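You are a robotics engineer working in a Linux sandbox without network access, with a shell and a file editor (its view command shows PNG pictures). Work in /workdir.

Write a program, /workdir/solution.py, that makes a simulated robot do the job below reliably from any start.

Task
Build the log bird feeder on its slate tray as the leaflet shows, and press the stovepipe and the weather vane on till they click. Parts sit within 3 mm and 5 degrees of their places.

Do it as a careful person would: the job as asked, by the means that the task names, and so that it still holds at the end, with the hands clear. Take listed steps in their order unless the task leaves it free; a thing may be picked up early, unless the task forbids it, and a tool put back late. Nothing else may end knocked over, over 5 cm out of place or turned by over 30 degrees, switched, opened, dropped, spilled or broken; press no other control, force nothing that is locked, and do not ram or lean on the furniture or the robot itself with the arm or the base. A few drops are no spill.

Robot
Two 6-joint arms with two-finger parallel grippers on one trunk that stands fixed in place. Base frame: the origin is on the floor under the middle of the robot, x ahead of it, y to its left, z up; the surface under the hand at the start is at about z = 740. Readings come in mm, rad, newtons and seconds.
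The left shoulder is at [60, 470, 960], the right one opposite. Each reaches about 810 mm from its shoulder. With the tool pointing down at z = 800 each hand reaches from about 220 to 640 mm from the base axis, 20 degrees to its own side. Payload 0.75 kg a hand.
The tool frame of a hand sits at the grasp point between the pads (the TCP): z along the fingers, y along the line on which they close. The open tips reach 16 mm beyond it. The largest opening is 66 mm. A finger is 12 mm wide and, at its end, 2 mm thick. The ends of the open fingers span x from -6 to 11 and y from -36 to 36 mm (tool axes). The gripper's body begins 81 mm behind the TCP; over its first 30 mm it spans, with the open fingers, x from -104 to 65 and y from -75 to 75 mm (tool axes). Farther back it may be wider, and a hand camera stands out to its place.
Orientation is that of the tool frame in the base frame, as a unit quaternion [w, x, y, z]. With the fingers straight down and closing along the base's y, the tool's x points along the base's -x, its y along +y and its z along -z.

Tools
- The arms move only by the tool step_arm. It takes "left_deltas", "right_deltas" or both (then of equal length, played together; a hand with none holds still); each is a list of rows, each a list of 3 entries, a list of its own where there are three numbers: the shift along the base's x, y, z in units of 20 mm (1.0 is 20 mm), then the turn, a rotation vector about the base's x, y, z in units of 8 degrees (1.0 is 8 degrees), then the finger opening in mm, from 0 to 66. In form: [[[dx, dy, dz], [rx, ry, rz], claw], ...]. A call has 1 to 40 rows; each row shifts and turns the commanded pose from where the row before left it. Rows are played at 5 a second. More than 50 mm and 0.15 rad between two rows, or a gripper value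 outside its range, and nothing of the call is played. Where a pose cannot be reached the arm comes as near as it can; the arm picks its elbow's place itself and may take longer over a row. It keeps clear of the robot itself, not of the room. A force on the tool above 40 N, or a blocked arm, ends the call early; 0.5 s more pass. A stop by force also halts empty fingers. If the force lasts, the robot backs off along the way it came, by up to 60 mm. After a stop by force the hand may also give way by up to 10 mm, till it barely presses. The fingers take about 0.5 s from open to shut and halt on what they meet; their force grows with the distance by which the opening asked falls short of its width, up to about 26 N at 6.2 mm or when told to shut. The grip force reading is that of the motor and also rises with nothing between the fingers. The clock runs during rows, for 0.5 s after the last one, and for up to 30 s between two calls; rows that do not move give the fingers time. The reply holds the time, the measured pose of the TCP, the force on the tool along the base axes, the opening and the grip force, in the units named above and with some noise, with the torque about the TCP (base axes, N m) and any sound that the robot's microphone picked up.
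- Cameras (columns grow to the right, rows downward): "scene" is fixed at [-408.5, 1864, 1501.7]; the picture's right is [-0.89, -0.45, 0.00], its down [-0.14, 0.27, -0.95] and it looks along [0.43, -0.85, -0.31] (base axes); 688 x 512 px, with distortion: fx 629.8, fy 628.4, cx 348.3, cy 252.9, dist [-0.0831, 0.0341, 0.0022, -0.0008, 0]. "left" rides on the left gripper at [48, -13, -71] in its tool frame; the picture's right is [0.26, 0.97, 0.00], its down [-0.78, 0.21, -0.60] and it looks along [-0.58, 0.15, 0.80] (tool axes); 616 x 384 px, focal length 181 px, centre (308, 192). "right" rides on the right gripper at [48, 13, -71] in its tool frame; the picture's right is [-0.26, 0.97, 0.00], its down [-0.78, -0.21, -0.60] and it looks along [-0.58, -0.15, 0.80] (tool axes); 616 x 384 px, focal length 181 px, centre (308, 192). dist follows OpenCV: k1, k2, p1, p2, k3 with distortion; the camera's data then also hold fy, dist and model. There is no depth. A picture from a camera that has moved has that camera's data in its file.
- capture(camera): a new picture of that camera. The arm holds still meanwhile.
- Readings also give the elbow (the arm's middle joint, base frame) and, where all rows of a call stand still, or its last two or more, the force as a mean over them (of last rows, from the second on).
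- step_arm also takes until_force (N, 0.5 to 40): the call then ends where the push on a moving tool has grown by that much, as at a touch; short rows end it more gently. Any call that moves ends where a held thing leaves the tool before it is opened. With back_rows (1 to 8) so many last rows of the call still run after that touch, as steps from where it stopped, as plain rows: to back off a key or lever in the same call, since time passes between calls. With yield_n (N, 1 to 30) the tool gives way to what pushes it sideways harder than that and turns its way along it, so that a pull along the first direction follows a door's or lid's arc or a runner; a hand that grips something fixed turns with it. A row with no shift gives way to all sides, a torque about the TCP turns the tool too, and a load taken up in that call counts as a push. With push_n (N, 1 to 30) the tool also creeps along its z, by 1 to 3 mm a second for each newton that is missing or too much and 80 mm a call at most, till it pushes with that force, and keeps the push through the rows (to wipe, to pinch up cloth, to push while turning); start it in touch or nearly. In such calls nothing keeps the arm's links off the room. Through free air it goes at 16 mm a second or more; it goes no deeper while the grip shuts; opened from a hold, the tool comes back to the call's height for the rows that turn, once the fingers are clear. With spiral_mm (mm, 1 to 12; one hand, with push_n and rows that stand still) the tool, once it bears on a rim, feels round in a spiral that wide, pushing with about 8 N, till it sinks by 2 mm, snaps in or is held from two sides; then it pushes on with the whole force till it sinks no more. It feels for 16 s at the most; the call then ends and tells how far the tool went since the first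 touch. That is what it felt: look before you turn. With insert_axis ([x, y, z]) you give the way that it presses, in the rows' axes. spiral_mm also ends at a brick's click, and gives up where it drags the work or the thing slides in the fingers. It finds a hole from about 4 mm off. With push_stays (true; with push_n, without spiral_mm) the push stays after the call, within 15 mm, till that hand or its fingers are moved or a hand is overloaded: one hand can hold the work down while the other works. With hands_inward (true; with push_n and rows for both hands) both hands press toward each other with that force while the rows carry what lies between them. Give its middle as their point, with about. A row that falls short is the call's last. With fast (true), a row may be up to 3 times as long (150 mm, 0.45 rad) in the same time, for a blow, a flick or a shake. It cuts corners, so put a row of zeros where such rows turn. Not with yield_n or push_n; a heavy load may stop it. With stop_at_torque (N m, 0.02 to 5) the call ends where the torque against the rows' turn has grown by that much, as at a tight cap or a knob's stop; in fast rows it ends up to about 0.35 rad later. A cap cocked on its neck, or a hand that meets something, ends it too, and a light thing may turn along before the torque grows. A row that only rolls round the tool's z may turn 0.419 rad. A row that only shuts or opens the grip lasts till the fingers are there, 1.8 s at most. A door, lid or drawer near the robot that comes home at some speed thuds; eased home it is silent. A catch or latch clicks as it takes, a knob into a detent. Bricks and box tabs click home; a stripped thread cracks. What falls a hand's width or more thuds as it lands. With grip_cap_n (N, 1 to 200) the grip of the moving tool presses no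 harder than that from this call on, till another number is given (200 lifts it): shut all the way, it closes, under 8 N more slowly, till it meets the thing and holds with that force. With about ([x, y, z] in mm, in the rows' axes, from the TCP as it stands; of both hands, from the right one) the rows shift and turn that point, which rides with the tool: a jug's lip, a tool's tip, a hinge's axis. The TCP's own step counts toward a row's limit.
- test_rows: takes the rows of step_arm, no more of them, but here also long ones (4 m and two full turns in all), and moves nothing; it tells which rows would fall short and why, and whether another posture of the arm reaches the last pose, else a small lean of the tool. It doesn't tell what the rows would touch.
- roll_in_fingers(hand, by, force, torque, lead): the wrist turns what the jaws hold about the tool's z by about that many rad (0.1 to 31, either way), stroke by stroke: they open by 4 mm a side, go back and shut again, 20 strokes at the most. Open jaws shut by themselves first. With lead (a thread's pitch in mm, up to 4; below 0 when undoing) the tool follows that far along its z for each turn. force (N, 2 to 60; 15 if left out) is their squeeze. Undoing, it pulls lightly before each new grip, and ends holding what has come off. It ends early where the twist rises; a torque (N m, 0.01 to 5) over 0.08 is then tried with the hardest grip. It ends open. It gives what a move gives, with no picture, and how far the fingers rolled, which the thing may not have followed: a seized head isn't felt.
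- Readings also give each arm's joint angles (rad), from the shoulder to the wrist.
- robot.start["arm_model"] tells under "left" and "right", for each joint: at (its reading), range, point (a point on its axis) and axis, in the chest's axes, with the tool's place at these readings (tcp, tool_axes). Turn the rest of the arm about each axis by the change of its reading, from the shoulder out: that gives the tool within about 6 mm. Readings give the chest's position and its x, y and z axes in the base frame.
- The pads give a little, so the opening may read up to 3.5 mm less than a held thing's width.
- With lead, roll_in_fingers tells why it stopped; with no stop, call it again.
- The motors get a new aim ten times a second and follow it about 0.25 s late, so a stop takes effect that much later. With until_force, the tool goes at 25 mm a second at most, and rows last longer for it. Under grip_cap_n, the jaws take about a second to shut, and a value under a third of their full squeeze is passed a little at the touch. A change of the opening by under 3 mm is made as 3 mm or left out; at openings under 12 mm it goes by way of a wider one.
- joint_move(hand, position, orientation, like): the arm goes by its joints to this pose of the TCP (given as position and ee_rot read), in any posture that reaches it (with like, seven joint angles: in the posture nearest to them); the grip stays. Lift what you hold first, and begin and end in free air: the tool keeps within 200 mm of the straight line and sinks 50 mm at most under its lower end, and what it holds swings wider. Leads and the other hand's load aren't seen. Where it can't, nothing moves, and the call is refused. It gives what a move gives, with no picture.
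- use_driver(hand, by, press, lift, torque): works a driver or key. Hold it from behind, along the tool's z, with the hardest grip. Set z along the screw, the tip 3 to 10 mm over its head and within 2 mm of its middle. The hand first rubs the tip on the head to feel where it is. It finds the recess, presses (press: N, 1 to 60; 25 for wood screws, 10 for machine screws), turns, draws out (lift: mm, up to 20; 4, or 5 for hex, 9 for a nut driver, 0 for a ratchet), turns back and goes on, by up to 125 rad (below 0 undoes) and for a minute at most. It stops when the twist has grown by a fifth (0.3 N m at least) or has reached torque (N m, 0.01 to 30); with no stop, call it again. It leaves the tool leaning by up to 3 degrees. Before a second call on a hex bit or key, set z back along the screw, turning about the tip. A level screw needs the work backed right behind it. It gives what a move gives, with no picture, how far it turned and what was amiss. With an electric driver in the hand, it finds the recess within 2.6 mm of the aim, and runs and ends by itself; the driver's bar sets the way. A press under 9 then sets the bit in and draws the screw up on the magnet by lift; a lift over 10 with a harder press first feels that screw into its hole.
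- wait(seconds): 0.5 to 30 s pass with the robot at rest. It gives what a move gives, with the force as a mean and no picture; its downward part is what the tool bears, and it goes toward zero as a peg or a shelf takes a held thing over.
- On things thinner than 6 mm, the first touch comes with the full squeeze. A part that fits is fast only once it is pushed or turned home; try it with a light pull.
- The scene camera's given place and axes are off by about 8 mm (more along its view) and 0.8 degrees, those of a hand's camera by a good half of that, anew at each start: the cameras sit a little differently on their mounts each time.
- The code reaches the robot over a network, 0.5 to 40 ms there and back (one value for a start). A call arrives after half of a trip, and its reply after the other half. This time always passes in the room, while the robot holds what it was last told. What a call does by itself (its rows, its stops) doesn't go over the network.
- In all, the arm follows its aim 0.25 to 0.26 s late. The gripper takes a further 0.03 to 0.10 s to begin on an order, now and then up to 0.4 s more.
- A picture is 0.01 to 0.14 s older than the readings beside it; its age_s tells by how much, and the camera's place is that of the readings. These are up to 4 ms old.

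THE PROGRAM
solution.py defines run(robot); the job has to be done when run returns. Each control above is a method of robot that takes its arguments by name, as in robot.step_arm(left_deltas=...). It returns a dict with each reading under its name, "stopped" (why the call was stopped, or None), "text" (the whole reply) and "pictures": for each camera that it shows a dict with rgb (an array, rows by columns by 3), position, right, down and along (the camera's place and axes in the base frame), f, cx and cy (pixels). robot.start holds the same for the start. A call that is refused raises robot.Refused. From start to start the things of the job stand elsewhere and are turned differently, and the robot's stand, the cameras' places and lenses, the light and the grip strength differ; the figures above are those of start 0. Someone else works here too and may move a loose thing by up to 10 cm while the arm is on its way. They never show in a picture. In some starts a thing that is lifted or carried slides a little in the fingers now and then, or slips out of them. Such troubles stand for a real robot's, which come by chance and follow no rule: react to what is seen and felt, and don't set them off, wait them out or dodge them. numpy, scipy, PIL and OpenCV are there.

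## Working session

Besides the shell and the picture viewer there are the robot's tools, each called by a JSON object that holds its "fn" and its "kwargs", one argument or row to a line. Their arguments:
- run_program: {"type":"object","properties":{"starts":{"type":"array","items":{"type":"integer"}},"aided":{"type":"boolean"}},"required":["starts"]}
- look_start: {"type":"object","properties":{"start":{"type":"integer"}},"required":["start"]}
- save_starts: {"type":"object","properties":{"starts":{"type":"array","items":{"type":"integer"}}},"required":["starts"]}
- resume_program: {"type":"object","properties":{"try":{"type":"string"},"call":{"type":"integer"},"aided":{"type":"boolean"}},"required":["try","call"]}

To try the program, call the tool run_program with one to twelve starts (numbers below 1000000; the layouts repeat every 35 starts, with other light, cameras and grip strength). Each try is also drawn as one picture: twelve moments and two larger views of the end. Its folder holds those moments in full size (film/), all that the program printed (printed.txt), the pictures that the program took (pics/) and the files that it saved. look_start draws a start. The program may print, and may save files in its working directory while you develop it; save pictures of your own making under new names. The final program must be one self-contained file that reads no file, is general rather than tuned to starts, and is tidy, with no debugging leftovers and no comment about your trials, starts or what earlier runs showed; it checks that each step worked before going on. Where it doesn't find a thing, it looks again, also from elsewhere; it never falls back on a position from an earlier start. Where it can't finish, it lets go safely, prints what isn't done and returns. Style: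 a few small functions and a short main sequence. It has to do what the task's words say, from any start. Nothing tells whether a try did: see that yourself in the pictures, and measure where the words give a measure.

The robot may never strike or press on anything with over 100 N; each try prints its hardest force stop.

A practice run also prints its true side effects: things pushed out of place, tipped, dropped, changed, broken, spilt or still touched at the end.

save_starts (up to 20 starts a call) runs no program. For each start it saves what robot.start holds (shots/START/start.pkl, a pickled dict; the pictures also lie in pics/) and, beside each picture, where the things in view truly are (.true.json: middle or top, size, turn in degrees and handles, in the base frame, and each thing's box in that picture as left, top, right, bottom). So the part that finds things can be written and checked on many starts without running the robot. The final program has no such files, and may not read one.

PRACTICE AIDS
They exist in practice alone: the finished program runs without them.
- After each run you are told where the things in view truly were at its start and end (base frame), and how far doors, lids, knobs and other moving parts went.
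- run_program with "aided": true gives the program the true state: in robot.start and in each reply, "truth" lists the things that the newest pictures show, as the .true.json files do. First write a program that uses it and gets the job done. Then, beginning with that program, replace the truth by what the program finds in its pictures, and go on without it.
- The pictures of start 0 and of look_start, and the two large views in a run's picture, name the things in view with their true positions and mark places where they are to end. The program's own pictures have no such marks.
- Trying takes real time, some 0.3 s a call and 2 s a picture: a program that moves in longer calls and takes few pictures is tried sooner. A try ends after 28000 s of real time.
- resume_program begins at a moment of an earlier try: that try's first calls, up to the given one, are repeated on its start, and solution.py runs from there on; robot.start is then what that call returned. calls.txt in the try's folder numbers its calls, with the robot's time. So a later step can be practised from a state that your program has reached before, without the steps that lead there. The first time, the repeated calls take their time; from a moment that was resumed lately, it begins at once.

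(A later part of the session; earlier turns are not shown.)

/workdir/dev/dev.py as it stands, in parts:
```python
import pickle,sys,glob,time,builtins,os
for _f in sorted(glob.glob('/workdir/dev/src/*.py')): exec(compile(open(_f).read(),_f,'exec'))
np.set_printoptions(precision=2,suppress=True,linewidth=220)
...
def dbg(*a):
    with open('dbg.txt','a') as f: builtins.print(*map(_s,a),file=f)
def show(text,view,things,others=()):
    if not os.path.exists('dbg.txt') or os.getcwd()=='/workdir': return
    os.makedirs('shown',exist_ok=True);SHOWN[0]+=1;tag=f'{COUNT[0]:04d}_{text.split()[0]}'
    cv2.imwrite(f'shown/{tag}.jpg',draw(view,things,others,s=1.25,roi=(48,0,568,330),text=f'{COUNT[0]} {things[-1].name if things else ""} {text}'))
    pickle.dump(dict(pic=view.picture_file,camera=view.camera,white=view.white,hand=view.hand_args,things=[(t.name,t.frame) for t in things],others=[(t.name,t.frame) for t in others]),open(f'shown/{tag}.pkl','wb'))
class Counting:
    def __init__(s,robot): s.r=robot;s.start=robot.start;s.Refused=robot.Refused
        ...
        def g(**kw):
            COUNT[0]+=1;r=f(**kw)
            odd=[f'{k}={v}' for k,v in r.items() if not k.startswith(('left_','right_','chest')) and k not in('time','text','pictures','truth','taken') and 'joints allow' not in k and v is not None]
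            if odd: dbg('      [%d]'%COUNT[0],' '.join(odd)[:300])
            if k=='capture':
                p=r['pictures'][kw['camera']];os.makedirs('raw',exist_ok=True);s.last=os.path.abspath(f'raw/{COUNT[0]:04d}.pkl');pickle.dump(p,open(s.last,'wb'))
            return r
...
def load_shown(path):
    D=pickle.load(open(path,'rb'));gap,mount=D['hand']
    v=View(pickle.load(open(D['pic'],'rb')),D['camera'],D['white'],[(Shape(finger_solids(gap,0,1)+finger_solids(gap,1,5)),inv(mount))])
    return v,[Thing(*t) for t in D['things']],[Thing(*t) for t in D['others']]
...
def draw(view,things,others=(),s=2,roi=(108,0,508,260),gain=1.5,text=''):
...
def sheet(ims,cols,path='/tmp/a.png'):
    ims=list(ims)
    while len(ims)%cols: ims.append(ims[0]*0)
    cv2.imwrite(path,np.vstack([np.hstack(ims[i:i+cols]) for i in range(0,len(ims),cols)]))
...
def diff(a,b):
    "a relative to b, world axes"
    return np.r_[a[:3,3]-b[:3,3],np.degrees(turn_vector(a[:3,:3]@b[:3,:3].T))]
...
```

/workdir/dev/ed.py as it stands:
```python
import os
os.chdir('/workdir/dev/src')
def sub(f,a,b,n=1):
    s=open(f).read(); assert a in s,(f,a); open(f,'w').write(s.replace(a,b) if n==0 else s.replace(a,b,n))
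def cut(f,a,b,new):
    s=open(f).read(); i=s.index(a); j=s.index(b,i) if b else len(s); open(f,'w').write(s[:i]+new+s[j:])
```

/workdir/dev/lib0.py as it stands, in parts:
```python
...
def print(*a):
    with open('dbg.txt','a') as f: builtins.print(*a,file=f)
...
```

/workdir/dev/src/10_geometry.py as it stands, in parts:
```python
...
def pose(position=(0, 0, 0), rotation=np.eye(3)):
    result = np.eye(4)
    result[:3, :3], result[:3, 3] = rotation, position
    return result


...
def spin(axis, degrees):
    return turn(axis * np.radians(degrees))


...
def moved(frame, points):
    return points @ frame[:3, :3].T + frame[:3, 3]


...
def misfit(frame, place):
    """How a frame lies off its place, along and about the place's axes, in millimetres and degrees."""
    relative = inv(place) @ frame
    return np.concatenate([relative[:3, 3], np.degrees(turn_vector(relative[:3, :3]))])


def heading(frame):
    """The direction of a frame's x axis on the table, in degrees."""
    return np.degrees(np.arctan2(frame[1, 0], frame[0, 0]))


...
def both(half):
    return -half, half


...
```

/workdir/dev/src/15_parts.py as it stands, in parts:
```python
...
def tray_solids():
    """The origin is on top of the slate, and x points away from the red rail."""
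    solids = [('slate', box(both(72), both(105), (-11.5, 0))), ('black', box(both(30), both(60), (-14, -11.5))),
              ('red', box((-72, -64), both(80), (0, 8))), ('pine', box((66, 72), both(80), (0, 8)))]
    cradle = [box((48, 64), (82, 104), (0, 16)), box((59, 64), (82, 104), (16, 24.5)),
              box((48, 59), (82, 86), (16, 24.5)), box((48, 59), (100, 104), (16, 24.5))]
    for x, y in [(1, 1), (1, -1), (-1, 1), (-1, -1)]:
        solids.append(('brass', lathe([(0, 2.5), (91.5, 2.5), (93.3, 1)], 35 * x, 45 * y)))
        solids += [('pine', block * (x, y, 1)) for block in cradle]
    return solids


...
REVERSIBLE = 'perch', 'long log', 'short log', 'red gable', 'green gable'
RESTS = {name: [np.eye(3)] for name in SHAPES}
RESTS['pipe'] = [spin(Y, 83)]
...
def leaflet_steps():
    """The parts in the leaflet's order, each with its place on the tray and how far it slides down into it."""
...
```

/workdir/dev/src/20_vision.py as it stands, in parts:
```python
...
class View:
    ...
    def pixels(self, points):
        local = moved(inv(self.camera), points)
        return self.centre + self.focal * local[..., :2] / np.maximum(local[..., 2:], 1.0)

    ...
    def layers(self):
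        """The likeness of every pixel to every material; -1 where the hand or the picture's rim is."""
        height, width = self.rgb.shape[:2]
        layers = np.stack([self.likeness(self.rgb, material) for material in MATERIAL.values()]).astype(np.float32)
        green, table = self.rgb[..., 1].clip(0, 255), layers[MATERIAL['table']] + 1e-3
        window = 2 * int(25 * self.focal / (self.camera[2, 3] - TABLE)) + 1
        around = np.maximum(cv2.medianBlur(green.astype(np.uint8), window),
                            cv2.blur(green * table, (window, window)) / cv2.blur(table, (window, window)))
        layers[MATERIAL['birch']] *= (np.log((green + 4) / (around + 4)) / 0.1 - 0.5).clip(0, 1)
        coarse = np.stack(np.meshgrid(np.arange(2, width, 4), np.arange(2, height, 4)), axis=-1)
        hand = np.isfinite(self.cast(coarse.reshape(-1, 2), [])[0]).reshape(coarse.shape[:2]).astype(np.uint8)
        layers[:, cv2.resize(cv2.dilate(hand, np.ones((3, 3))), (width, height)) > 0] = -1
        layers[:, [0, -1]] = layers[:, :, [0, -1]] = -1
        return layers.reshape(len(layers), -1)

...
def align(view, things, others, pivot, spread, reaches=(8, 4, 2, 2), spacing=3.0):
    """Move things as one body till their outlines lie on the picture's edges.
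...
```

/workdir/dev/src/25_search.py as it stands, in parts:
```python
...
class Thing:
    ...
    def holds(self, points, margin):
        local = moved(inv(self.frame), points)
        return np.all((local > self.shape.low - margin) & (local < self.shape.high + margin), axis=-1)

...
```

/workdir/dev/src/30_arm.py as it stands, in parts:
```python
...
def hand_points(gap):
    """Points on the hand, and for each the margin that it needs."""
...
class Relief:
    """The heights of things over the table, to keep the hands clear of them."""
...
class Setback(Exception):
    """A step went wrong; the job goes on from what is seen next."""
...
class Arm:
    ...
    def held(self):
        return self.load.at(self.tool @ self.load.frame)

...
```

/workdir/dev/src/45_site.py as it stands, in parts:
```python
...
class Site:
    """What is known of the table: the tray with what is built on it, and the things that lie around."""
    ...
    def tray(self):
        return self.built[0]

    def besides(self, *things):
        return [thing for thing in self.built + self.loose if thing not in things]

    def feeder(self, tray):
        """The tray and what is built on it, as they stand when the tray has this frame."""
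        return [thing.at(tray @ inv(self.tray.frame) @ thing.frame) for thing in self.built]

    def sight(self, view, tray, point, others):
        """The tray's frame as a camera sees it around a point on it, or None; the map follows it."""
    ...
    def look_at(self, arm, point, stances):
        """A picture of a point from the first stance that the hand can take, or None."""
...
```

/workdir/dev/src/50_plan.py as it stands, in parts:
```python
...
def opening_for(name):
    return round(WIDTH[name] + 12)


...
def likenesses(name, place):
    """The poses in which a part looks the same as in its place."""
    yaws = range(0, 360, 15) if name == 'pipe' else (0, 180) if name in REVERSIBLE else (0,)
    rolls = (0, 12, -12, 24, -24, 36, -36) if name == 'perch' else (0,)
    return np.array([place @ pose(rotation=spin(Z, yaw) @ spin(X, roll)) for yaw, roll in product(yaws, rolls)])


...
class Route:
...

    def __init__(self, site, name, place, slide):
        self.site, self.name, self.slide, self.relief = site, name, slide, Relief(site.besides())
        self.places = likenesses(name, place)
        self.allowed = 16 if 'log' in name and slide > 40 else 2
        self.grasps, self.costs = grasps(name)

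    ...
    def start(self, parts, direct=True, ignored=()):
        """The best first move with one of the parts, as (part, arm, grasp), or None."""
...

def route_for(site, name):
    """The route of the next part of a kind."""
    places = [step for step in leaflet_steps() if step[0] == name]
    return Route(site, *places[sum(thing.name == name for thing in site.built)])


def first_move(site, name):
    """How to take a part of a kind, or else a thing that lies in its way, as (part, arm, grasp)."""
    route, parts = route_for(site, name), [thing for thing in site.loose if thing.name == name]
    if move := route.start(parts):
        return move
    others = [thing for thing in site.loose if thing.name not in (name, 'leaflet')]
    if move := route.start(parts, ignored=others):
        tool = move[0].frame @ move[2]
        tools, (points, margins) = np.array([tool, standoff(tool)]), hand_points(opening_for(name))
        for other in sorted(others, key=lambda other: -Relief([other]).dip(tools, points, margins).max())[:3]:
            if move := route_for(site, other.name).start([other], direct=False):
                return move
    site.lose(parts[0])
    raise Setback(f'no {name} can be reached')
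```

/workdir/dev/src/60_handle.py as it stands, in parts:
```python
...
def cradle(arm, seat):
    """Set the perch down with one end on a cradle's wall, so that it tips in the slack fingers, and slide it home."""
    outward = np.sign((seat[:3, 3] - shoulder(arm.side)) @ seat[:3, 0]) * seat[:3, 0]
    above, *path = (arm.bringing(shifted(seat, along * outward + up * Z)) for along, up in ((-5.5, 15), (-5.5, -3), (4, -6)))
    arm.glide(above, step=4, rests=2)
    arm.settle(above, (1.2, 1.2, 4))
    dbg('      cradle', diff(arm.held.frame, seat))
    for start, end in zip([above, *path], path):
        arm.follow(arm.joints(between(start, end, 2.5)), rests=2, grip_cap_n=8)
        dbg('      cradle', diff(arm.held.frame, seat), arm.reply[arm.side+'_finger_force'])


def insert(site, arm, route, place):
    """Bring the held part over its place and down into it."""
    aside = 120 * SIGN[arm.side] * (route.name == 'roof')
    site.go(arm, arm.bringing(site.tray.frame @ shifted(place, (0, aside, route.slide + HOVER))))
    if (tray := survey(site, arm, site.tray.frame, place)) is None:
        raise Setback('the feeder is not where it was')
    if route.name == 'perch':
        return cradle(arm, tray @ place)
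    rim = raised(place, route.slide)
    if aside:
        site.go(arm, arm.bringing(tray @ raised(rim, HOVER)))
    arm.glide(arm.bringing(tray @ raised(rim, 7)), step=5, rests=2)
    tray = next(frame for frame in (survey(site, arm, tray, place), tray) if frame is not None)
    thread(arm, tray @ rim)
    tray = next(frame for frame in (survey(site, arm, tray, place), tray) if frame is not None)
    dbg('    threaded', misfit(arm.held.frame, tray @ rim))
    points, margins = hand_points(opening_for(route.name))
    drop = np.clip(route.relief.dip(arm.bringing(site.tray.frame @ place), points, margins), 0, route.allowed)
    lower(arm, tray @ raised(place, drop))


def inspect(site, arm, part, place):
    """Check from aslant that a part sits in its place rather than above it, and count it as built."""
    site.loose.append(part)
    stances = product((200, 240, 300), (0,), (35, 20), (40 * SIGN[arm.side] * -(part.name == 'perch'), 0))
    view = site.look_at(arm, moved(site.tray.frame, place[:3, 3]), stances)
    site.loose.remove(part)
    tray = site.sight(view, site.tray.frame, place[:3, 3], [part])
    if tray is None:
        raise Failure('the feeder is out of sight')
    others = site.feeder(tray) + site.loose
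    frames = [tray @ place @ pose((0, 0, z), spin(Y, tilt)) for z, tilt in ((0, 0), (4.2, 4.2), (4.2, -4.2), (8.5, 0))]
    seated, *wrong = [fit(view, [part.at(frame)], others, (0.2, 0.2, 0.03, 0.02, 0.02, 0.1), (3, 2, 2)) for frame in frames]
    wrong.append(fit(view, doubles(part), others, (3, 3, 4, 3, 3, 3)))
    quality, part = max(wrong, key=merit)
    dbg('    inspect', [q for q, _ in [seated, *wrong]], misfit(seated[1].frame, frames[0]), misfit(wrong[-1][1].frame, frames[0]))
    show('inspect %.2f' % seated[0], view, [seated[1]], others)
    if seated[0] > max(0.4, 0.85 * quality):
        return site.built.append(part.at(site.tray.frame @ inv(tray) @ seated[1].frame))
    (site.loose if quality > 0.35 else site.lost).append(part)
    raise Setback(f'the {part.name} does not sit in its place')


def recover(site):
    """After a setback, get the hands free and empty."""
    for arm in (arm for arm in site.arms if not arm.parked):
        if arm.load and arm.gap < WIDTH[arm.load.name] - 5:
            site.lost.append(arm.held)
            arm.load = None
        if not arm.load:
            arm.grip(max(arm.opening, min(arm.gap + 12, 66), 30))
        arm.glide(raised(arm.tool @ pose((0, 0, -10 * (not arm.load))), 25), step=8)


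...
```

{"fn": "run_program", "kwargs": {
  "starts": [0,15]
}}

```text
start 0: the program ran to its end; ended at 1933 s after 929 calls; force stops 0; side effects: feeder log40 is still touched; picture: runs/022_start0/film.png
truly, at the start (base frame, mm): birch perch middle [348.0, -11.0, 746.0], turned -175.0 degrees; birch perch middle [645.0, -123.0, 746.0], turned -91.0 degrees; long log middle [316.0, 353.0, 752.0], turned -72.0 degrees; long log middle [388.0, 350.0, 752.0], turned -94.0 degrees; short log middle [340.0, 234.0, 752.0], turned 178.0 degrees; short log middle [319.0, 80.0, 752.0], turned 108.0 degrees; long log middle [437.0, 363.0, 752.0], turned -95.0 degrees; long log middle [491.0, 365.0, 752.0], turned -92.0 degrees; short log middle [436.0, 204.0, 752.0], turned -90.0 degrees; short log middle [518.0, 217.0, 752.0], turned -47.0 degrees; long log middle [562.0, 489.0, 752.0], turned -159.0 degrees; long log middle [657.0, 404.0, 752.0], turned -3.0 degrees; short log middle [647.0, 322.0, 752.0], turned -179.0 degrees; short log middle [634.0, 120.0, 752.0], turned 101.0 degrees; red gable middle [504.0, -202.0, 789.0], turned -83.0 degrees; green gable middle [593.0, -194.0, 789.0], turned -91.0 degrees
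truly, at the end (base frame, mm): birch perch middle [506.0, -91.0, 776.0], turned -179.0 degrees; birch perch middle [505.0, 94.0, 776.0], turned -179.0 degrees; long log middle [541.0, 2.0, 832.0], turned 92.0 degrees; long log middle [541.0, 2.0, 808.0], turned -89.0 degrees; short log middle [506.0, 47.0, 778.0], turned 1.0 degrees; short log middle [507.0, -42.0, 778.0], turned 1.0 degrees; long log middle [471.0, 1.0, 766.0], turned -90.0 degrees; short log middle [505.0, 47.0, 802.0], turned 1.0 degrees; short log middle [518.0, 217.0, 752.0], turned -47.0 degrees; long log middle [536.0, 9.0, 882.0], turned 92.0 degrees; long log middle [657.0, 404.0, 752.0], turned -3.0 degrees; short log middle [647.0, 322.0, 752.0], turned -179.0 degrees; short log middle [634.0, 120.0, 752.0], turned 101.0 degrees; red gable middle [504.0, -202.0, 789.0], turned -83.0 degrees; green gable middle [333.0, -133.0, 789.0], turned -61.0 degrees; shingled roof middle [369.0, -311.0, 773.0], turned 171.0 degrees
FAILURE there is nowhere to put the long log

start 15: the program ran to its end; ended at 900 s after 396 calls; force stops 0; side effects: none; picture: runs/022_start15/film.png
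truly, at the start (base frame, mm): birch perch middle [249.0, -38.0, 746.0], turned -85.0 degrees; birch perch middle [282.0, -255.0, 746.0], turned 29.0 degrees; long log middle [252.0, 207.0, 752.0], turned -100.0 degrees; long log middle [314.0, 261.0, 752.0], turned -89.0 degrees; short log middle [327.0, 69.0, 752.0], turned -94.0 degrees; short log middle [316.0, -80.0, 752.0], turned 108.0 degrees; long log middle [381.0, 254.0, 752.0], turned -74.0 degrees; long log middle [441.0, 215.0, 752.0], turned -92.0 degrees; short log middle [393.0, 107.0, 752.0], turned -90.0 degrees; short log middle [442.0, 31.0, 752.0], turned -97.0 degrees; long log middle [517.0, 191.0, 752.0], turned -124.0 degrees; long log middle [633.0, 238.0, 752.0], turned -68.0 degrees; short log middle [616.0, 69.0, 752.0], turned 77.0 degrees; short log middle [535.0, 33.0, 752.0], turned -90.0 degrees; red gable middle [448.0, -403.0, 789.0], turned -69.0 degrees; green gable middle [616.0, -270.0, 789.0], turned -90.0 degrees
truly, at the end (base frame, mm): birch perch middle [451.0, -248.0, 787.0], turned 3.0 degrees; birch perch middle [445.0, -245.0, 773.0], turned 1.0 degrees; long log middle [252.0, 207.0, 752.0], turned -100.0 degrees; long log middle [314.0, 261.0, 752.0], turned -89.0 degrees; short log middle [327.0, 69.0, 752.0], turned -94.0 degrees; short log middle [316.0, -80.0, 752.0], turned 108.0 degrees; long log middle [381.0, 254.0, 752.0], turned -74.0 degrees; long log middle [441.0, 215.0, 752.0], turned -92.0 degrees; short log middle [393.0, 107.0, 752.0], turned -90.0 degrees; short log middle [442.0, 31.0, 752.0], turned -97.0 degrees; long log middle [517.0, 191.0, 752.0], turned -124.0 degrees; long log middle [633.0, 238.0, 752.0], turned -68.0 degrees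; short log middle [616.0, 69.0, 752.0], turned 77.0 degrees; short log middle [535.0, 33.0, 752.0], turned -90.0 degrees; red gable middle [448.0, -403.0, 789.0], turned -69.0 degrees; green gable middle [616.0, -270.0, 789.0], turned -90.0 degrees
FAILURE no perch was found
```

```bash
cd /workdir; grep -v "settle\|thread [0-9]\|^    load\|^   search.* 14 " runs/022_start15/dbg.txt | cut -c1-150 | head -70
```

```text
calibrated 14 [459.3 -145.9 754.0] 0.12 ([-0.5 0.5 -0.3 3.7 1.2 -0.2] [0.7 -0.1 0.0 0.1 -2.3 -2.0])
STEP 0 perch call 98 t 225 cpu 45
  start perch [288.1 -251.9 744.3] right cost 0.0 grasp 0.0 direct
    look 0.82 [-0.9 -1.2 -0.4 0.1 -0.4 -0.3]
    gap 10.80 [-0.3 -2.3 -0.8 -0.1 -0.1 0.1]
    sight 0.89 [0.3 -0.2 0.2 -0.2 -0.2 0.0]
      cradle [-6.0 -0.2 14.1 0.2 0.2 0.1]
      cradle [-4.9 1.0 2.5 0.3 -0.6 -0.0] 8.50
      cradle [2.4 0.8 -6.5 0.0 -0.1 0.6] 5.80
    sight 0.74 [1.0 -0.3 -1.2 -0.0 0.1 0.0]
    inspect (0.28 0.46 0.19 0.26 0.52) [0.1 0.1 -0.0 -0.0 0.0 0.0] [0.5 3.5 1.4 -0.2 0.8 -2.1]
  SETBACK the perch does not sit in its place
  start perch [461.0 -236.1 776.9] right cost 0.1 grasp 0.0 direct
    look 0.82 [-0.6 -3.6 2.1 -0.2 0.6 3.1]
    gap 10.80 [0.1 1.5 -2.4 -0.2 -0.0 -0.1]
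    sight 0.92 [0.1 -0.5 0.0 -0.2 -0.2 -0.0]
      cradle [-6.1 0.8 15.7 0.1 -0.2 -0.1]
      cradle [-3.0 0.5 1.6 0.2 -0.8 0.1] 9.30
      cradle [2.9 1.8 -5.3 0.0 0.1 0.0] 4.80
    sight 0.79 [1.2 -0.3 -1.1 -0.1 0.1 0.1]
    inspect (0.38 0.39 0.26 0.32 0.53) [0.0 0.1 -0.0 -0.0 0.0 0.0] [0.2 2.5 -1.3 -0.1 -0.4 -0.4]
  SETBACK the perch does not sit in its place
  start perch [460.8 -236.5 774.2] right cost 0.0 grasp 0.0 direct
    look 0.93 [-1.1 -1.7 2.0 -0.1 0.0 0.2]
    gap 10.80 [1.3 -0.1 1.6 0.1 -0.2 -0.3]
    sight 0.92 [0.4 -1.1 0.0 -0.2 -0.2 -0.1]
      cradle [-5.6 -0.3 17.3 0.3 -0.3 -0.2]
      cradle [-5.0 0.9 -2.6 0.2 -0.2 -0.2] 5.90
      cradle [2.3 2.2 -5.9 0.1 -0.0 0.3] 6.30
    sight 0.60 [1.5 4.4 1.2 -0.3 0.7 -0.1]
    inspect (0.37 0.18 0.09 0.05 0.55) [0.0 0.0 0.0 0.0 -0.0 -0.0] [0.4 -3.2 -2.9 0.2 -1.0 -0.2]
  SETBACK the perch does not sit in its place
  start perch [461.3 -237.0 773.7] right cost 0.4 grasp 0.0 direct
    look 0.91 [-1.0 -2.4 2.9 -0.1 0.3 0.4]
    gap 10.80 [1.1 0.8 0.3 0.1 -0.2 -0.2]
    sight 0.91 [-1.2 -5.7 -0.0 -0.2 -0.2 -0.0]
      cradle [-4.9 -1.0 13.6 0.2 -0.2 -0.0]
      cradle [-3.8 1.2 0.6 0.2 -0.6 -0.3] 9.10
      cradle [2.2 1.6 -6.2 0.2 0.2 0.3] 6.20
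    sight 0.57 [1.1 3.9 2.8 -0.3 0.6 -0.1]
    inspect (0.30 0.16 0.17 0.06 0.54) [-0.0 0.0 -0.0 0.0 -0.0 -0.0] [-0.0 -2.3 -4.3 0.2 -0.8 -0.3]
  SETBACK the perch does not sit in its place
  start perch [460.6 -237.8 774.1] right cost 0.0 grasp 0.0 direct
    look 0.92 [-0.6 -2.0 2.7 -0.1 0.2 0.5]
    gap 10.80 [-1.4 1.5 -4.4 -0.2 -0.8 -0.0]
    sight 0.81 [-1.1 -4.4 0.1 -0.2 -0.1 0.0]
      cradle [-5.7 -0.6 13.7 -0.1 -0.0 0.0]
      cradle [-4.2 -0.1 -2.1 0.1 -0.4 -0.2] 8.30
      cradle [-1.6 1.8 -6.7 -0.2 0.9 0.1] 8.30
    sight 0.53 [1.7 4.6 2.5 -0.5 0.8 0.1]
    inspect (0.07 0.07 0.07 0.05 0.21) [-0.0 -0.0 0.0 -0.0 0.0 0.0] [-3.2 -5.0 -9.0 0.0 1.2 -1.7]
  SETBACK the perch does not sit in its place
   search perch 1 ()
   search perch 1 ((0.33 (282.00 -38.00)) (0.30 (368.00 10.00)))
  start perch [254.3 -35.8 744.9] right cost 4.0 grasp 2.0 direct
    look 0.62 [0.1 2.8 1.0 -0.1 -0.3 -0.1]
    gap 10.80 [1.1 -0.5 1.2 0.1 0.2 -0.4]
    sight 0.89 [-1.2 -4.8 0.4 -0.2 -0.1 0.0]
      cradle [-6.1 -0.7 14.7 0.1 -0.1 -0.0]
      cradle [-3.3 0.8 0.1 0.1 -0.6 -0.1] 8.10
      cradle [0.5 1.9 -7.6 0.0 0.4 0.0] 5.90
    sight 0.70 [1.0 0.5 -1.0 -0.1 0.1 0.1]
    inspect (0.04 0.06 0.07 0.08 0.10) [0.0 -0.0 -0.0 0.0 -0.0 0.0] [1.1 -2.4 -4.2 0.2 0.4 1.1]
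  SETBACK the perch does not sit in its place
    refresh perch [472.4 -264.6 745.7] 0.05 0.92
    lost perch [472.4 -264.6 745.7]
   search perch 1 ()
   search perch 1 ((0.29 (484.00 -0.00)))
FAILURE no perch was found
```

```bash
cd /workdir; grep "STEP\|SETBACK\|inspect\|threaded\|cradle\|stage\|FAIL\|\[[0-9]*\] " runs/022_start0/dbg.txt | cut -c1-150 | head -90
```

```text
STEP 0 perch call 64 t 158 cpu 39
      cradle [-6.4 -0.2 15.3 -0.1 -0.1 0.0]
      cradle [-3.7 -0.2 4.4 0.2 -0.3 -0.1] 7.40
      cradle [3.9 0.0 -4.5 0.1 -0.2 0.0] 5.90
    inspect (0.19 0.08 0.12 0.04 0.41) [-0.0 0.0 -0.0 0.0 -0.0 -0.0] [-1.0 -5.5 -0.4 0.7 -0.4 -0.1]
  SETBACK the perch does not sit in its place
      cradle [-5.1 0.2 16.5 0.1 -0.1 -0.2]
      cradle [-3.8 -0.2 0.2 -0.1 -0.3 -0.1] 6.50
      cradle [4.2 0.9 -4.4 0.0 0.1 -0.2] 6.20
    inspect (0.52 0.33 0.29 0.15 0.47) [-0.0 0.2 -0.0 -0.0 -0.0 -0.0] [-0.3 2.0 -1.1 -0.5 -0.7 -0.3]
STEP 1 perch call 98 t 234 cpu 44
  start perch [644.5 -120.3 745.5] right cost 9.9 grasp 4.2 staged
  start green gable [591.1 -194.1 751.3] right cost 6.8 grasp 0.2 staged
  stage [330.1 -133.8 751.8] 118.51
  start perch [644.5 -120.3 745.5] right cost 10.9 grasp 3.3 staged
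  SETBACK the perch has moved
  start perch [642.5 -123.7 745.1] right cost 10.5 grasp 4.1 staged
  stage [320.5 -18.9 746.0] -37.33
      cradle [-5.5 -0.4 15.3 -0.3 -0.1 -0.0]
      cradle [-3.8 -0.2 2.1 -0.2 -0.2 0.4] 6.60
      cradle [1.9 0.4 -6.6 -0.0 0.3 -0.3] 6.70
    inspect (0.41 0.36 0.28 0.18 0.40) [0.1 0.3 0.1 -0.0 -0.0 0.0] [0.3 -0.0 -0.9 0.4 0.5 -0.0]
STEP 2 long log call 146 t 321 cpu 51
    threaded [0.6 0.3 -6.1 0.8 0.9 0.4]
    inspect (0.81 0.47 0.61 0.43 0.83) [0.2 -0.2 -0.0 -0.0 -0.0 0.0] [0.2 -1.0 0.5 -0.0 0.1 0.4]
STEP 3 long log call 168 t 363 cpu 55
    threaded [1.5 2.8 -5.3 0.2 0.4 0.2]
    inspect (0.82 0.52 0.35 0.18 0.87) [-0.1 0.2 -0.0 -0.0 -0.0 -0.0] [0.0 0.9 0.8 0.3 -0.3 -0.1]
STEP 4 short log call 187 t 399 cpu 59
    threaded [-1.3 -1.1 -6.9 0.2 -0.3 -0.2]
    inspect (0.80 0.34 0.42 0.25 0.78) [0.2 -0.3 -0.0 0.0 0.0 0.0] [0.3 -0.8 -0.2 -0.6 0.3 0.3]
STEP 5 short log call 209 t 441 cpu 64
    threaded [1.3 1.7 -4.9 -0.2 0.1 0.2]
    inspect (0.64 0.38 0.18 0.14 0.94) [0.2 0.1 -0.0 0.0 0.0 -0.0] [0.7 1.1 -1.2 1.1 -0.3 -0.8]
  SETBACK the short log does not sit in its place
    threaded [0.6 2.0 -5.3 1.0 0.4 0.3]
    inspect (0.34 0.24 0.44 0.22 0.91) [0.0 0.1 0.0 -0.0 0.0 -0.0] [-1.3 1.6 21.6 2.1 -0.1 -0.5]
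  SETBACK the short log does not sit in its place
    threaded [1.2 0.5 -5.2 -0.4 0.2 -0.3]
    inspect (0.42 0.22 0.43 0.22 0.96) [0.0 0.0 0.0 -0.0 -0.0 0.0] [-1.2 1.4 21.8 1.4 0.0 -0.7]
  SETBACK the short log does not sit in its place
    threaded [1.1 -0.0 -5.8 0.8 0.0 -0.1]
    inspect (0.61 0.34 0.48 0.26 0.95) [0.0 0.1 0.0 -0.0 0.0 -0.0] [-1.0 1.3 22.1 1.3 -0.1 -0.6]
  SETBACK the short log does not sit in its place
    threaded [0.5 0.1 -4.6 1.0 0.5 -0.2]
    inspect (0.67 0.37 0.63 0.32 0.92) [0.0 0.1 0.0 0.0 0.0 -0.0] [-1.1 1.6 21.7 1.2 0.1 -0.4]
  SETBACK the short log does not sit in its place
    threaded [1.2 0.8 -7.1 0.2 -0.3 -0.2]
    inspect (0.76 0.47 0.58 0.26 0.96) [-0.1 0.1 0.0 0.0 -0.0 -0.0] [-0.7 1.4 22.1 1.8 -0.1 -0.5]
  SETBACK the short log does not sit in its place
    threaded [1.5 0.5 -5.6 0.6 0.4 0.3]
    inspect (0.83 0.61 0.47 0.37 0.96) [-0.2 0.1 0.0 0.0 -0.0 -0.0] [-0.5 1.6 22.0 2.3 -0.1 -0.4]
STEP 6 long log call 381 t 861 cpu 92
    threaded [0.9 -0.1 -6.9 -1.7 -2.0 0.2]
    inspect (0.22 0.20 0.21 0.22 0.87) [-0.0 0.0 -0.0 0.0 0.0 0.0] [0.5 0.7 19.4 -1.5 -6.0 0.8]
  SETBACK the long log does not sit in its place
    threaded [-0.7 -0.5 -5.6 0.2 4.1 0.0]
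    inspect (0.12 0.15 0.06 0.12 0.91) [0.0 0.0 0.0 -0.0 -0.0 0.0] [1.0 1.7 42.1 2.2 5.4 -0.1]
  SETBACK the long log does not sit in its place
    threaded [1.2 -0.5 -8.5 -0.6 0.3 0.0]
    inspect (0.18 0.19 0.13 0.06 0.74) [-0.0 -0.0 0.0 0.0 0.0 -0.0] [-0.3 2.9 40.2 1.6 5.1 -1.1]
  SETBACK the long log does not sit in its place
    threaded [1.2 -0.5 -7.0 -0.1 0.1 0.1]
    inspect (0.08 0.12 0.10 0.08 0.73) [-0.0 -0.0 0.0 0.0 0.0 -0.0] [0.1 2.3 40.5 1.3 4.2 -2.4]
  SETBACK the long log does not sit in its place
    threaded [1.4 0.4 -6.4 -0.9 -0.0 -0.4]
    inspect (0.12 0.16 0.11 0.09 0.87) [-0.0 -0.0 -0.0 0.0 0.0 -0.0] [-1.0 4.0 36.3 1.6 2.7 -0.4]
  SETBACK the long log does not sit in its place
  start long log [561.0 486.6 752.4] left cost 104.0 grasp 0.0 staged
  start long log [561.0 486.6 752.4] left cost 104.0 grasp 0.0 staged
  SETBACK no long log can be reached
  start long log [560.6 487.5 750.7] left cost 104.0 grasp 0.0 staged
  start long log [560.6 487.5 750.7] left cost 104.0 grasp 0.0 staged
  SETBACK no long log can be reached
  start long log [560.6 487.5 750.7] left cost 104.0 grasp 0.0 staged
  start long log [560.6 487.5 750.7] left cost 104.0 grasp 0.0 staged
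  SETBACK no long log can be reached
  start long log [560.6 487.5 750.7] left cost 104.0 grasp 0.0 staged
  start long log [560.6 487.5 750.7] left cost 104.0 grasp 0.0 staged
  SETBACK no long log can be reached
  SETBACK the long log is not where it was
  SETBACK the long log did not go on
  SETBACK the long log is not seen in the hand
  stage [385.2 177.9 751.8] 54.12
  SETBACK the long log did not go on
  SETBACK the long log did not go on
FAILURE there is nowhere to put the long log
```

```bash
cd /workdir; ls runs/022_start15/shown/*inspect.jpg runs/022_start0/shown/*inspect.jpg | head -16 | xargs -n1 basename | tr '\n' ' '; cat > dev/t_insp.py <<'EOF'
import sys; sys.path.insert(0,'/workdir/dev')
from dev import *
ims=[]
for run,ks in (('022_start15',(0,2,3)),('022_start0',(0,2,6))):
    fs=sorted(glob.glob(f'/workdir/runs/{run}/shown/*inspect.pkl'))
    for k in ks:
        v,T,O=load_shown(fs[k]);v,B,O2=load_shown(fs[k].replace('inspect','sight'));c=v.pixels(B[0].heart+(0,0,20))
        x0,y0=int(np.clip(c[0]-130,0,356)),int(np.clip(c[1]-95,0,194))
        ims.append(draw(v,B+T,O2[:-1],s=2.4,roi=(x0,y0,x0+260,y0+170),gain=1.3,text=fs[k][-16:-4])[:407,:623])
sheet(ims,2)
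EOF
python dev/t_insp.py
```

```text
0080_inspect.jpg 0098_inspect.jpg 0146_inspect.jpg 0168_inspect.jpg 0187_inspect.jpg 0209_inspect.jpg 0230_inspect.jpg 0256_inspect.jpg 0279_inspect.jpg 0302_inspect.jpg 0326_inspect.jpg 0353_inspect.jpg 0381_inspect.jpg 0404_inspect.jpg 0431_inspect.jpg 0455_inspect.jpg 
```

View /tmp/a.png

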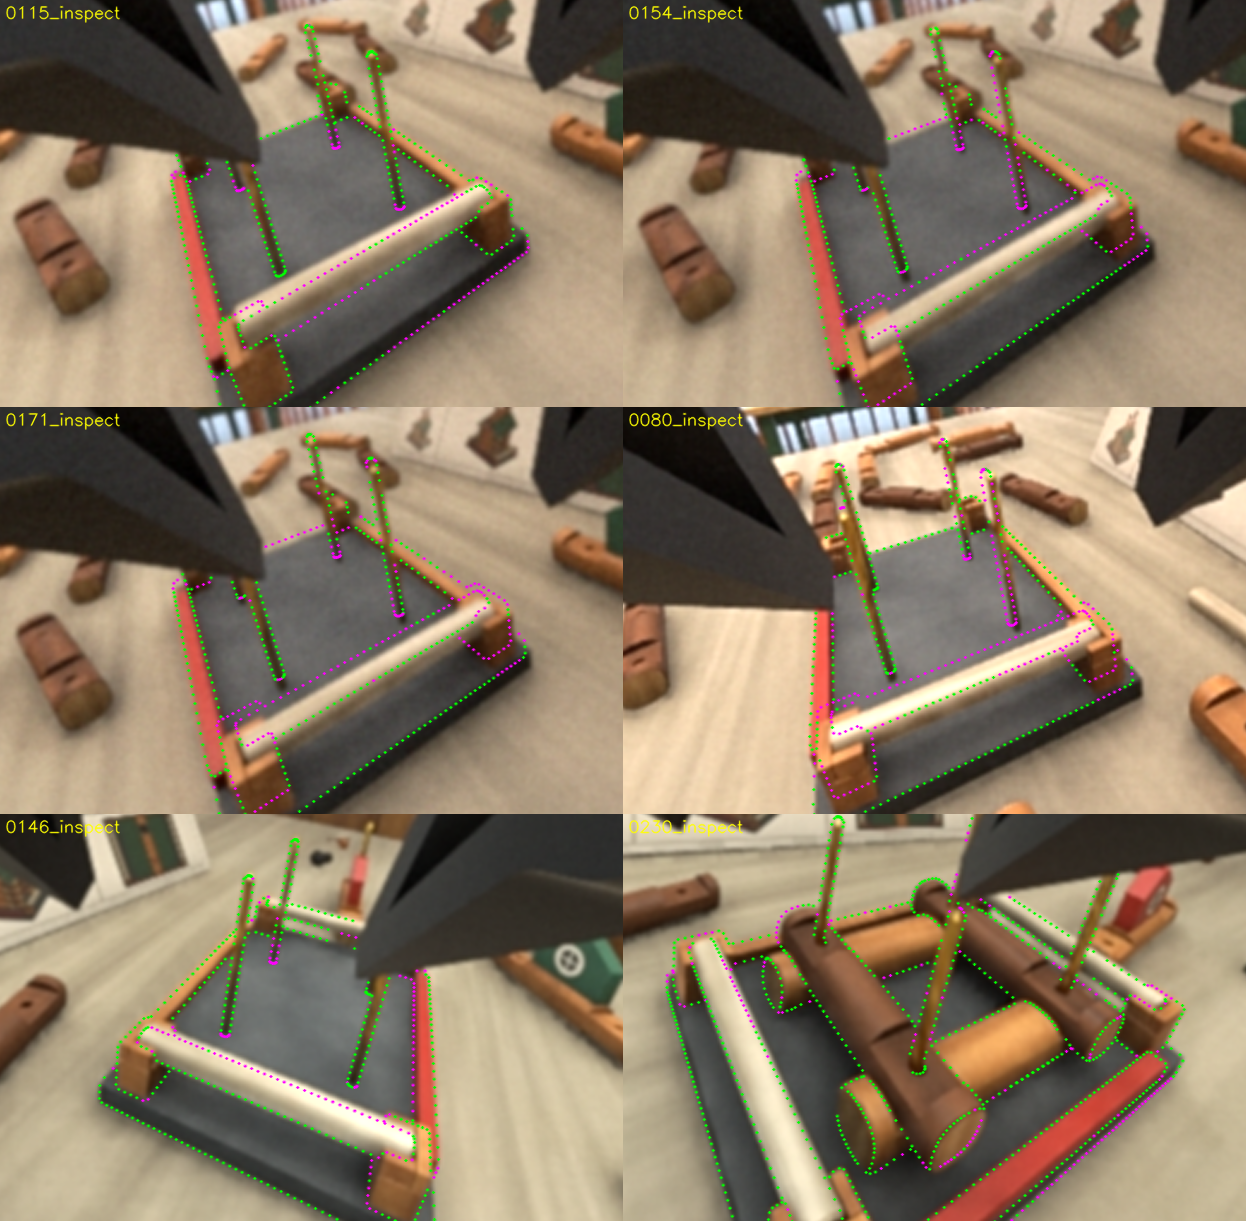

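```bash
cd /workdir/dev; cat > e_.py <<'EOF'
from ed import *
sub('15_parts.py',"""    solids = [('slate', box(both(72), both(105), (-11.5, 0))), ('black', box(both(30), both(60), (-14, -11.5))),
""","""    solids = [('slate', box(both(72), both(105), (-0.5, 0))), ('black', box(both(72), both(105), (-11.5, -0.5))),
              ('black', box(both(30), both(60), (-14, -11.5))),
""")
sub('60_handle.py',"((-5.5, 15), (-5.5, -3), (4, -6))","((-5.5, 15), (-5.5, -4), (4, -4))")
sub('60_handle.py',"grip_cap_n=8","grip_cap_n=16")
cut('60_handle.py','def inspect(','def recover(','''def measure(view, part, seat, others):
    """A part as a picture shows it at or near its seat, as (quality, thing)."""
    if part.name == 'perch':
        starts = [part.at(seat @ pose((0, 0, abs(tilt)), spin(Y, tilt))) for tilt in (0, 4.2, -4.2)]
        return fit(view, starts, others, (2, 0.5, 1.5, 0.1, 2, 0.2), (8, 4, 2, 2), seat)
    return fit(view, [part.at(seat), part], others, (1.5, 1.5, 3, 2, 3, 3), (12, 8, 4, 2, 2), seat)


def inspect(site, arm, part, place):
    """Check from aslant, if need be from several sides, that a part sits in its place, and count it as built."""
    tolerance, best = (3.5, 3.5, 3.5, 5, 2.2, 5) if part.name == 'perch' else (4, 4, 4.5, 5, 4, 5), (0.0, part)
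    for swerve in (-35, 0, 35)[part.name != 'perch':]:
        site.loose.append(part)
        stances = product((200, 240, 300), (0,), (35, 20), (swerve * SIGN[arm.side], 0))
        view = site.look_at(arm, moved(site.tray.frame, place[:3, 3]), stances)
        site.loose.remove(part)
        if view is None or (tray := site.sight(view, site.tray.frame, place[:3, 3], [part])) is None:
            continue
        quality, seen = measure(view, part, tray @ place, site.feeder(tray) + site.loose)
        dbg('    inspect', quality, misfit(seen.frame, tray @ place))
        show('inspect %.2f' % quality, view, [seen], site.feeder(tray) + site.loose)
        if quality > 0.3 and np.all(abs(misfit(seen.frame, tray @ place)) < tolerance):
            return site.built.append(part.at(site.tray.frame @ place))
        best = max(best, (quality, seen), key=merit)
    (site.loose if best[0] > 0.3 else site.lost).append(best[1])
    raise Setback(f'the {part.name} does not sit in its place')


''')
sub('60_handle.py',"""    points, margins = hand_points(opening_for(route.name))
    drop""","""    ends = np.array([(-35, 0, 0), (35, 0, 0)]) * (route.name in PINNED)
    error = moved(arm.held.frame, ends) - moved(tray @ rim, ends)
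    if norm(error[:, :2], axis=1).max() > 5 or error[:, 2].max() > -1:
        raise Setback(f'the {route.name} is not on its pins')
    points, margins = hand_points(opening_for(route.name))
    drop""")
sub('15_parts.py',"RESTS = {name","PINNED = 'long log', 'short log', 'red gable', 'green gable', 'roof'\nRESTS = {name")
sub('50_plan.py',"""    route, parts = route_for(site, name), [thing for thing in site.loose if thing.name == name]
""","""    strays = [thing for thing in site.loose if site.tray.holds(thing.heart, 0)]
    for stray in strays:
        if move := route_for(site, stray.name, stray).start([stray], direct=stray.name == name):
            return move
    route, parts = route_for(site, name), [thing for thing in site.loose if thing.name == name]
""")
sub('50_plan.py',"def route_for(site, name):","def route_for(site, name, *gone):")
sub('50_plan.py',"for thing in site.built)])","for thing in site.built)], gone)")
sub('50_plan.py',"def __init__(self, site, name, place, slide):","def __init__(self, site, name, place, slide, gone):")
sub('50_plan.py',"name, slide, Relief(site.besides())","name, slide, Relief(site.besides(*gone))")
EOF
python e_.py; cat > t_insp.py <<'EOF'
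import sys; sys.path.insert(0,'/workdir/dev')
from dev import *
for run in sys.argv[1:]:
  for f in sorted(glob.glob(f'/workdir/runs/{run}/shown/*inspect.pkl'))[:9]:
    v,T,O=load_shown(f);v,B,O2=load_shown(f.replace('inspect','sight'));part=O2[-1]
    prev=[g for g in sorted(glob.glob(f'/workdir/runs/{run}/shown/*sight.pkl')) if g<f[:-12] and not os.path.exists(g.replace('sight','inspect'))][-1]
    t0=load_shown(prev)[1][0].frame;t0=pose((*t0[:2,3],754),spin(Z,heading(t0)))
    site=Site([],B[0].frame);site.built=B;site.built=site.feeder(t0);site.loose=O2[:-1]
    cands=[l for n,p,_ in list(leaflet_steps())[len(B)-1:len(B)] for l in likenesses(n,p)]
    place=min(cands,key=lambda p:norm(misfit(B[0].frame@p,T[0].frame)))
    motion,found=align(v,site.feeder(t0),O2,t0@pose(place[:3,3]),(3,3,3,.5,.5,.7),(12,8,4,2,2));tray=motion@t0
    q,seen=measure(v,part,tray@place,site.feeder(tray)+site.loose)
    print(run[4:],f[-16:-12],part.name[:5],'tray %.2f'%found,np.round(diff(tray,t0)[:3],1),'q %.2f'%q,np.round(misfit(seen.frame,tray@place),1))
EOF
python t_insp.py 022_start15 022_start0 020_start15 020_start0
```

```text
start15 0115 perch tray 0.81 [ 0.6 -0.2 -1.6] q 0.45 [ 0.7  0.4  6.8 -0.   3.8  0. ]
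start15 0136 perch tray 0.77 [ 0.7 -0.1 -1.7] q 0.41 [ 0.4  0.5  3.2 -0.   0.2 -0. ]
start15 0154 perch tray 0.79 [ 0.5 -0.1 -1.6] q 0.44 [ 0.7  0.4  2.6 -0.   0.4 -0. ]
start15 0171 perch tray 0.76 [ 0.5 -0.6 -1.6] q 0.42 [ 0.7  0.5  3.2 -0.   0.2  0. ]
start15 0191 perch tray 0.74 [ 0.8  0.  -1.9] q 0.11 [ 0.1 -0.  -0.1 -0.   0.8 -0. ]
start15 0302 perch tray 0.72 [ 0.7  0.4 -1.6] q 0.04 [ 0.  -0.1  0.5  0.   0.7  0. ]
start0 0080 perch tray 0.87 [-0.4 -0.8 -0.1] q 0.37 [-0.2  0.4  2.4 -0.  -0.1  0. ]
start0 0098 perch tray 0.84 [-0.4 -0.4 -0.2] q 0.35 [ 0.6  0.5  2.8 -0.  -0.3  0. ]
start0 0146 perch tray 0.81 [ 0.9  0.2 -0.7] q 0.39 [ 0.3  0.1 -0.3 -0.   0.4  0. ]
start0 0168 long  tray 0.84 [-0.3 -0.1 -0.4] q 0.86 [ 0.3 -0.8  0.2  0.   0.   0.3]
start0 0187 long  tray 0.85 [-0.1  0.9 -0.3] q 0.88 [-0.   0.8  0.7 -0.1 -0.3 -0.2]
start0 0209 short tray 0.80 [-0.3 -1.3  0.9] q 0.82 [ 0.6  0.2 -0.8 -0.2  0.6  0.6]
start0 0230 short tray 0.84 [0.2 0.8 0.6] q 0.94 [ 0.8  1.  -0.9  0.1 -0.5 -0.9]
start0 0256 short tray 0.80 [0.4 0.8 0.6] q 0.57 [ 0.6  0.9 -0.2  0.  -1.5 -1.4]
start0 0279 short tray 0.85 [0.  0.7 0.5] q 0.81 [-2.9  3.3 20.1  0.6  1.   0.3]
start15 0087 perch tray 0.82 [ 1.2 -0.3  0.1] q 0.54 [-0.2  1.2  1.   0.  -0.3  0.1]
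start15 0104 perch tray 0.81 [ 1.1 -0.   0.1] q 0.71 [-0.6  0.8  1.   0.  -0.1  0.1]
start15 0123 perch tray 0.79 [-0.7 -1.  -0.5] q 0.58 [ 1.9 -0.4  2.1  0.  -2.1  0. ]
start15 0140 perch tray 0.82 [-0.9 -0.5 -0.6] q 0.62 [ 0.1  0.1  3.7  0.  -3.5  0. ]
start15 0157 perch tray 0.79 [-0.7 -0.8 -0.4] q 0.60 [ 1.8  0.2  3.2  0.  -2.7  0. ]
start15 0174 perch tray 0.79 [-1.1 -0.9 -0.2] q 0.45 [-0.3  0.1  3.7  0.  -2.4  0. ]
start15 0191 perch tray 0.81 [-1.4 -1.  -0.3] q 0.69 [-0.8 -0.  -0.3  0.   0.1  0. ]
start0 0187 perch tray 0.83 [-0.5 -0.4  0.2] q 0.18 [ 0.5  1.   6.  -0.   4.5 -0. ]
start0 0212 perch tray 0.86 [-0.5 -0.2  0.5] q 0.26 [ 0.3  1.7  2.5 -0.   1.4 -0.1]
```

```bash
cd /workdir/dev; cat > e_.py <<'EOF'
from ed import *
sub('20_vision.py',"cv2.blur(green * table, (window, window)) / cv2.blur(table, (window, window)))","cv2.blur(green * table, (window, window)) / cv2.blur(table, (window, window)).clip(0.6))")
sub('20_vision.py',"layers[MATERIAL['table']] + 1e-3","layers[MATERIAL['table']]")
sub('60_handle.py',"(3.5, 3.5, 3.5, 5, 2.2, 5) if","(3.5, 3.5, 5, 5, 1.8, 5) if")
sub('60_handle.py',"quality > 0.3 and np.all","quality > 0.25 and np.all")
sub('60_handle.py',"best[0] > 0.3 else","best[0] > 0.25 else")
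EOF
python e_.py; python t_insp.py 022_start15 022_start0 | head -9;  python t_prof.py 020_start0 017_start2 017_start7 017_start16 | cut -c1-20 | paste - - - -; grep "search" ../runs/022_start15/dbg.txt | head -12 | cut -c1-110
```

```text
start15 0115 perch tray 0.81 [ 0.6 -0.2 -1.6] q 0.46 [ 0.7  0.4  6.8 -0.   3.8  0. ]
start15 0136 perch tray 0.77 [ 0.7 -0.1 -1.7] q 0.41 [ 0.4  0.5  3.2 -0.   0.2 -0. ]
start15 0154 perch tray 0.79 [ 0.5 -0.1 -1.6] q 0.45 [ 0.7  0.4  2.6 -0.   0.4 -0. ]
start15 0171 perch tray 0.76 [ 0.5 -0.6 -1.6] q 0.43 [ 0.7  0.5  3.2 -0.   0.2  0. ]
start15 0191 perch tray 0.74 [ 0.8  0.  -1.9] q 0.11 [ 0.1 -0.  -0.1 -0.   0.8 -0. ]
start15 0302 perch tray 0.72 [ 0.7  0.4 -1.6] q 0.04 [ 0.  -0.1  0.5  0.   0.7  0. ]
start0 0080 perch tray 0.87 [-0.4 -0.8 -0.1] q 0.38 [-0.2  0.4  2.4 -0.  -0.1  0. ]
start0 0098 perch tray 0.84 [-0.4 -0.4 -0.2] q 0.36 [ 0.6  0.5  2.8 -0.  -0.3  0. ]
start0 0146 perch tray 0.81 [ 0.9  0.2 -0.7] q 0.41 [ 0.3  0.1 -0.3 -0.   0.4  0. ]
 0 T 0.63 643,-123 0	 0 T 0.55 346,-11 0.	 0 f 0.25 532,-121 0	 2 T 0.72 256,26 0.3
 2 T 0.69 322,81 0.5	 2 f 0.53 424,198 0.	 2 f 0.40 430,-79 0.	 7 T 0.68 389,-25 0.
 7 f 0.51 509,-132 0	 7 T 0.51 469,-227 0	 7 f 0.37 486,167 0.	16 T 0.73 340,-67 0.
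16 T 0.52 600,-112 0	16 f 0.46 478,152 0.	16 f 0.33 407,166 0.	
   search leaflet 14 ((0.52 (717.00 -182.00)))
   search roof 14 ((0.88 (332.00 -394.00)))
   search red gable 14 ((0.73 (455.00 -401.00)) (0.31 (252.00 210.00)))
   search green gable 14 ((0.73 (623.00 -263.00)) (0.35 (252.00 210.00)))
   search long log 14 ((0.95 (441.00 220.00)) (0.94 (517.00 196.00)) (0.93 (381.00 257.00)) (0.88 (314.00 264.
   search short log 14 ((0.96 (318.00 -77.00)) (0.96 (620.00 75.00)) (0.95 (330.00 72.00)) (0.95 (395.00 112.0
   search perch 14 ((0.67 (288.00 -252.00)) (0.64 (254.00 -36.00)) (0.30 (520.00 -265.00)))
   search pipe 14 ((0.23 (582.00 -540.00)))
   search vane 14 ((0.77 (515.00 -542.00)))
   search pipe 14 ((0.62 (597.00 -547.00)))
   search perch 1 ()
   search perch 1 ((0.33 (282.00 -38.00)) (0.30 (368.00 10.00)))
```

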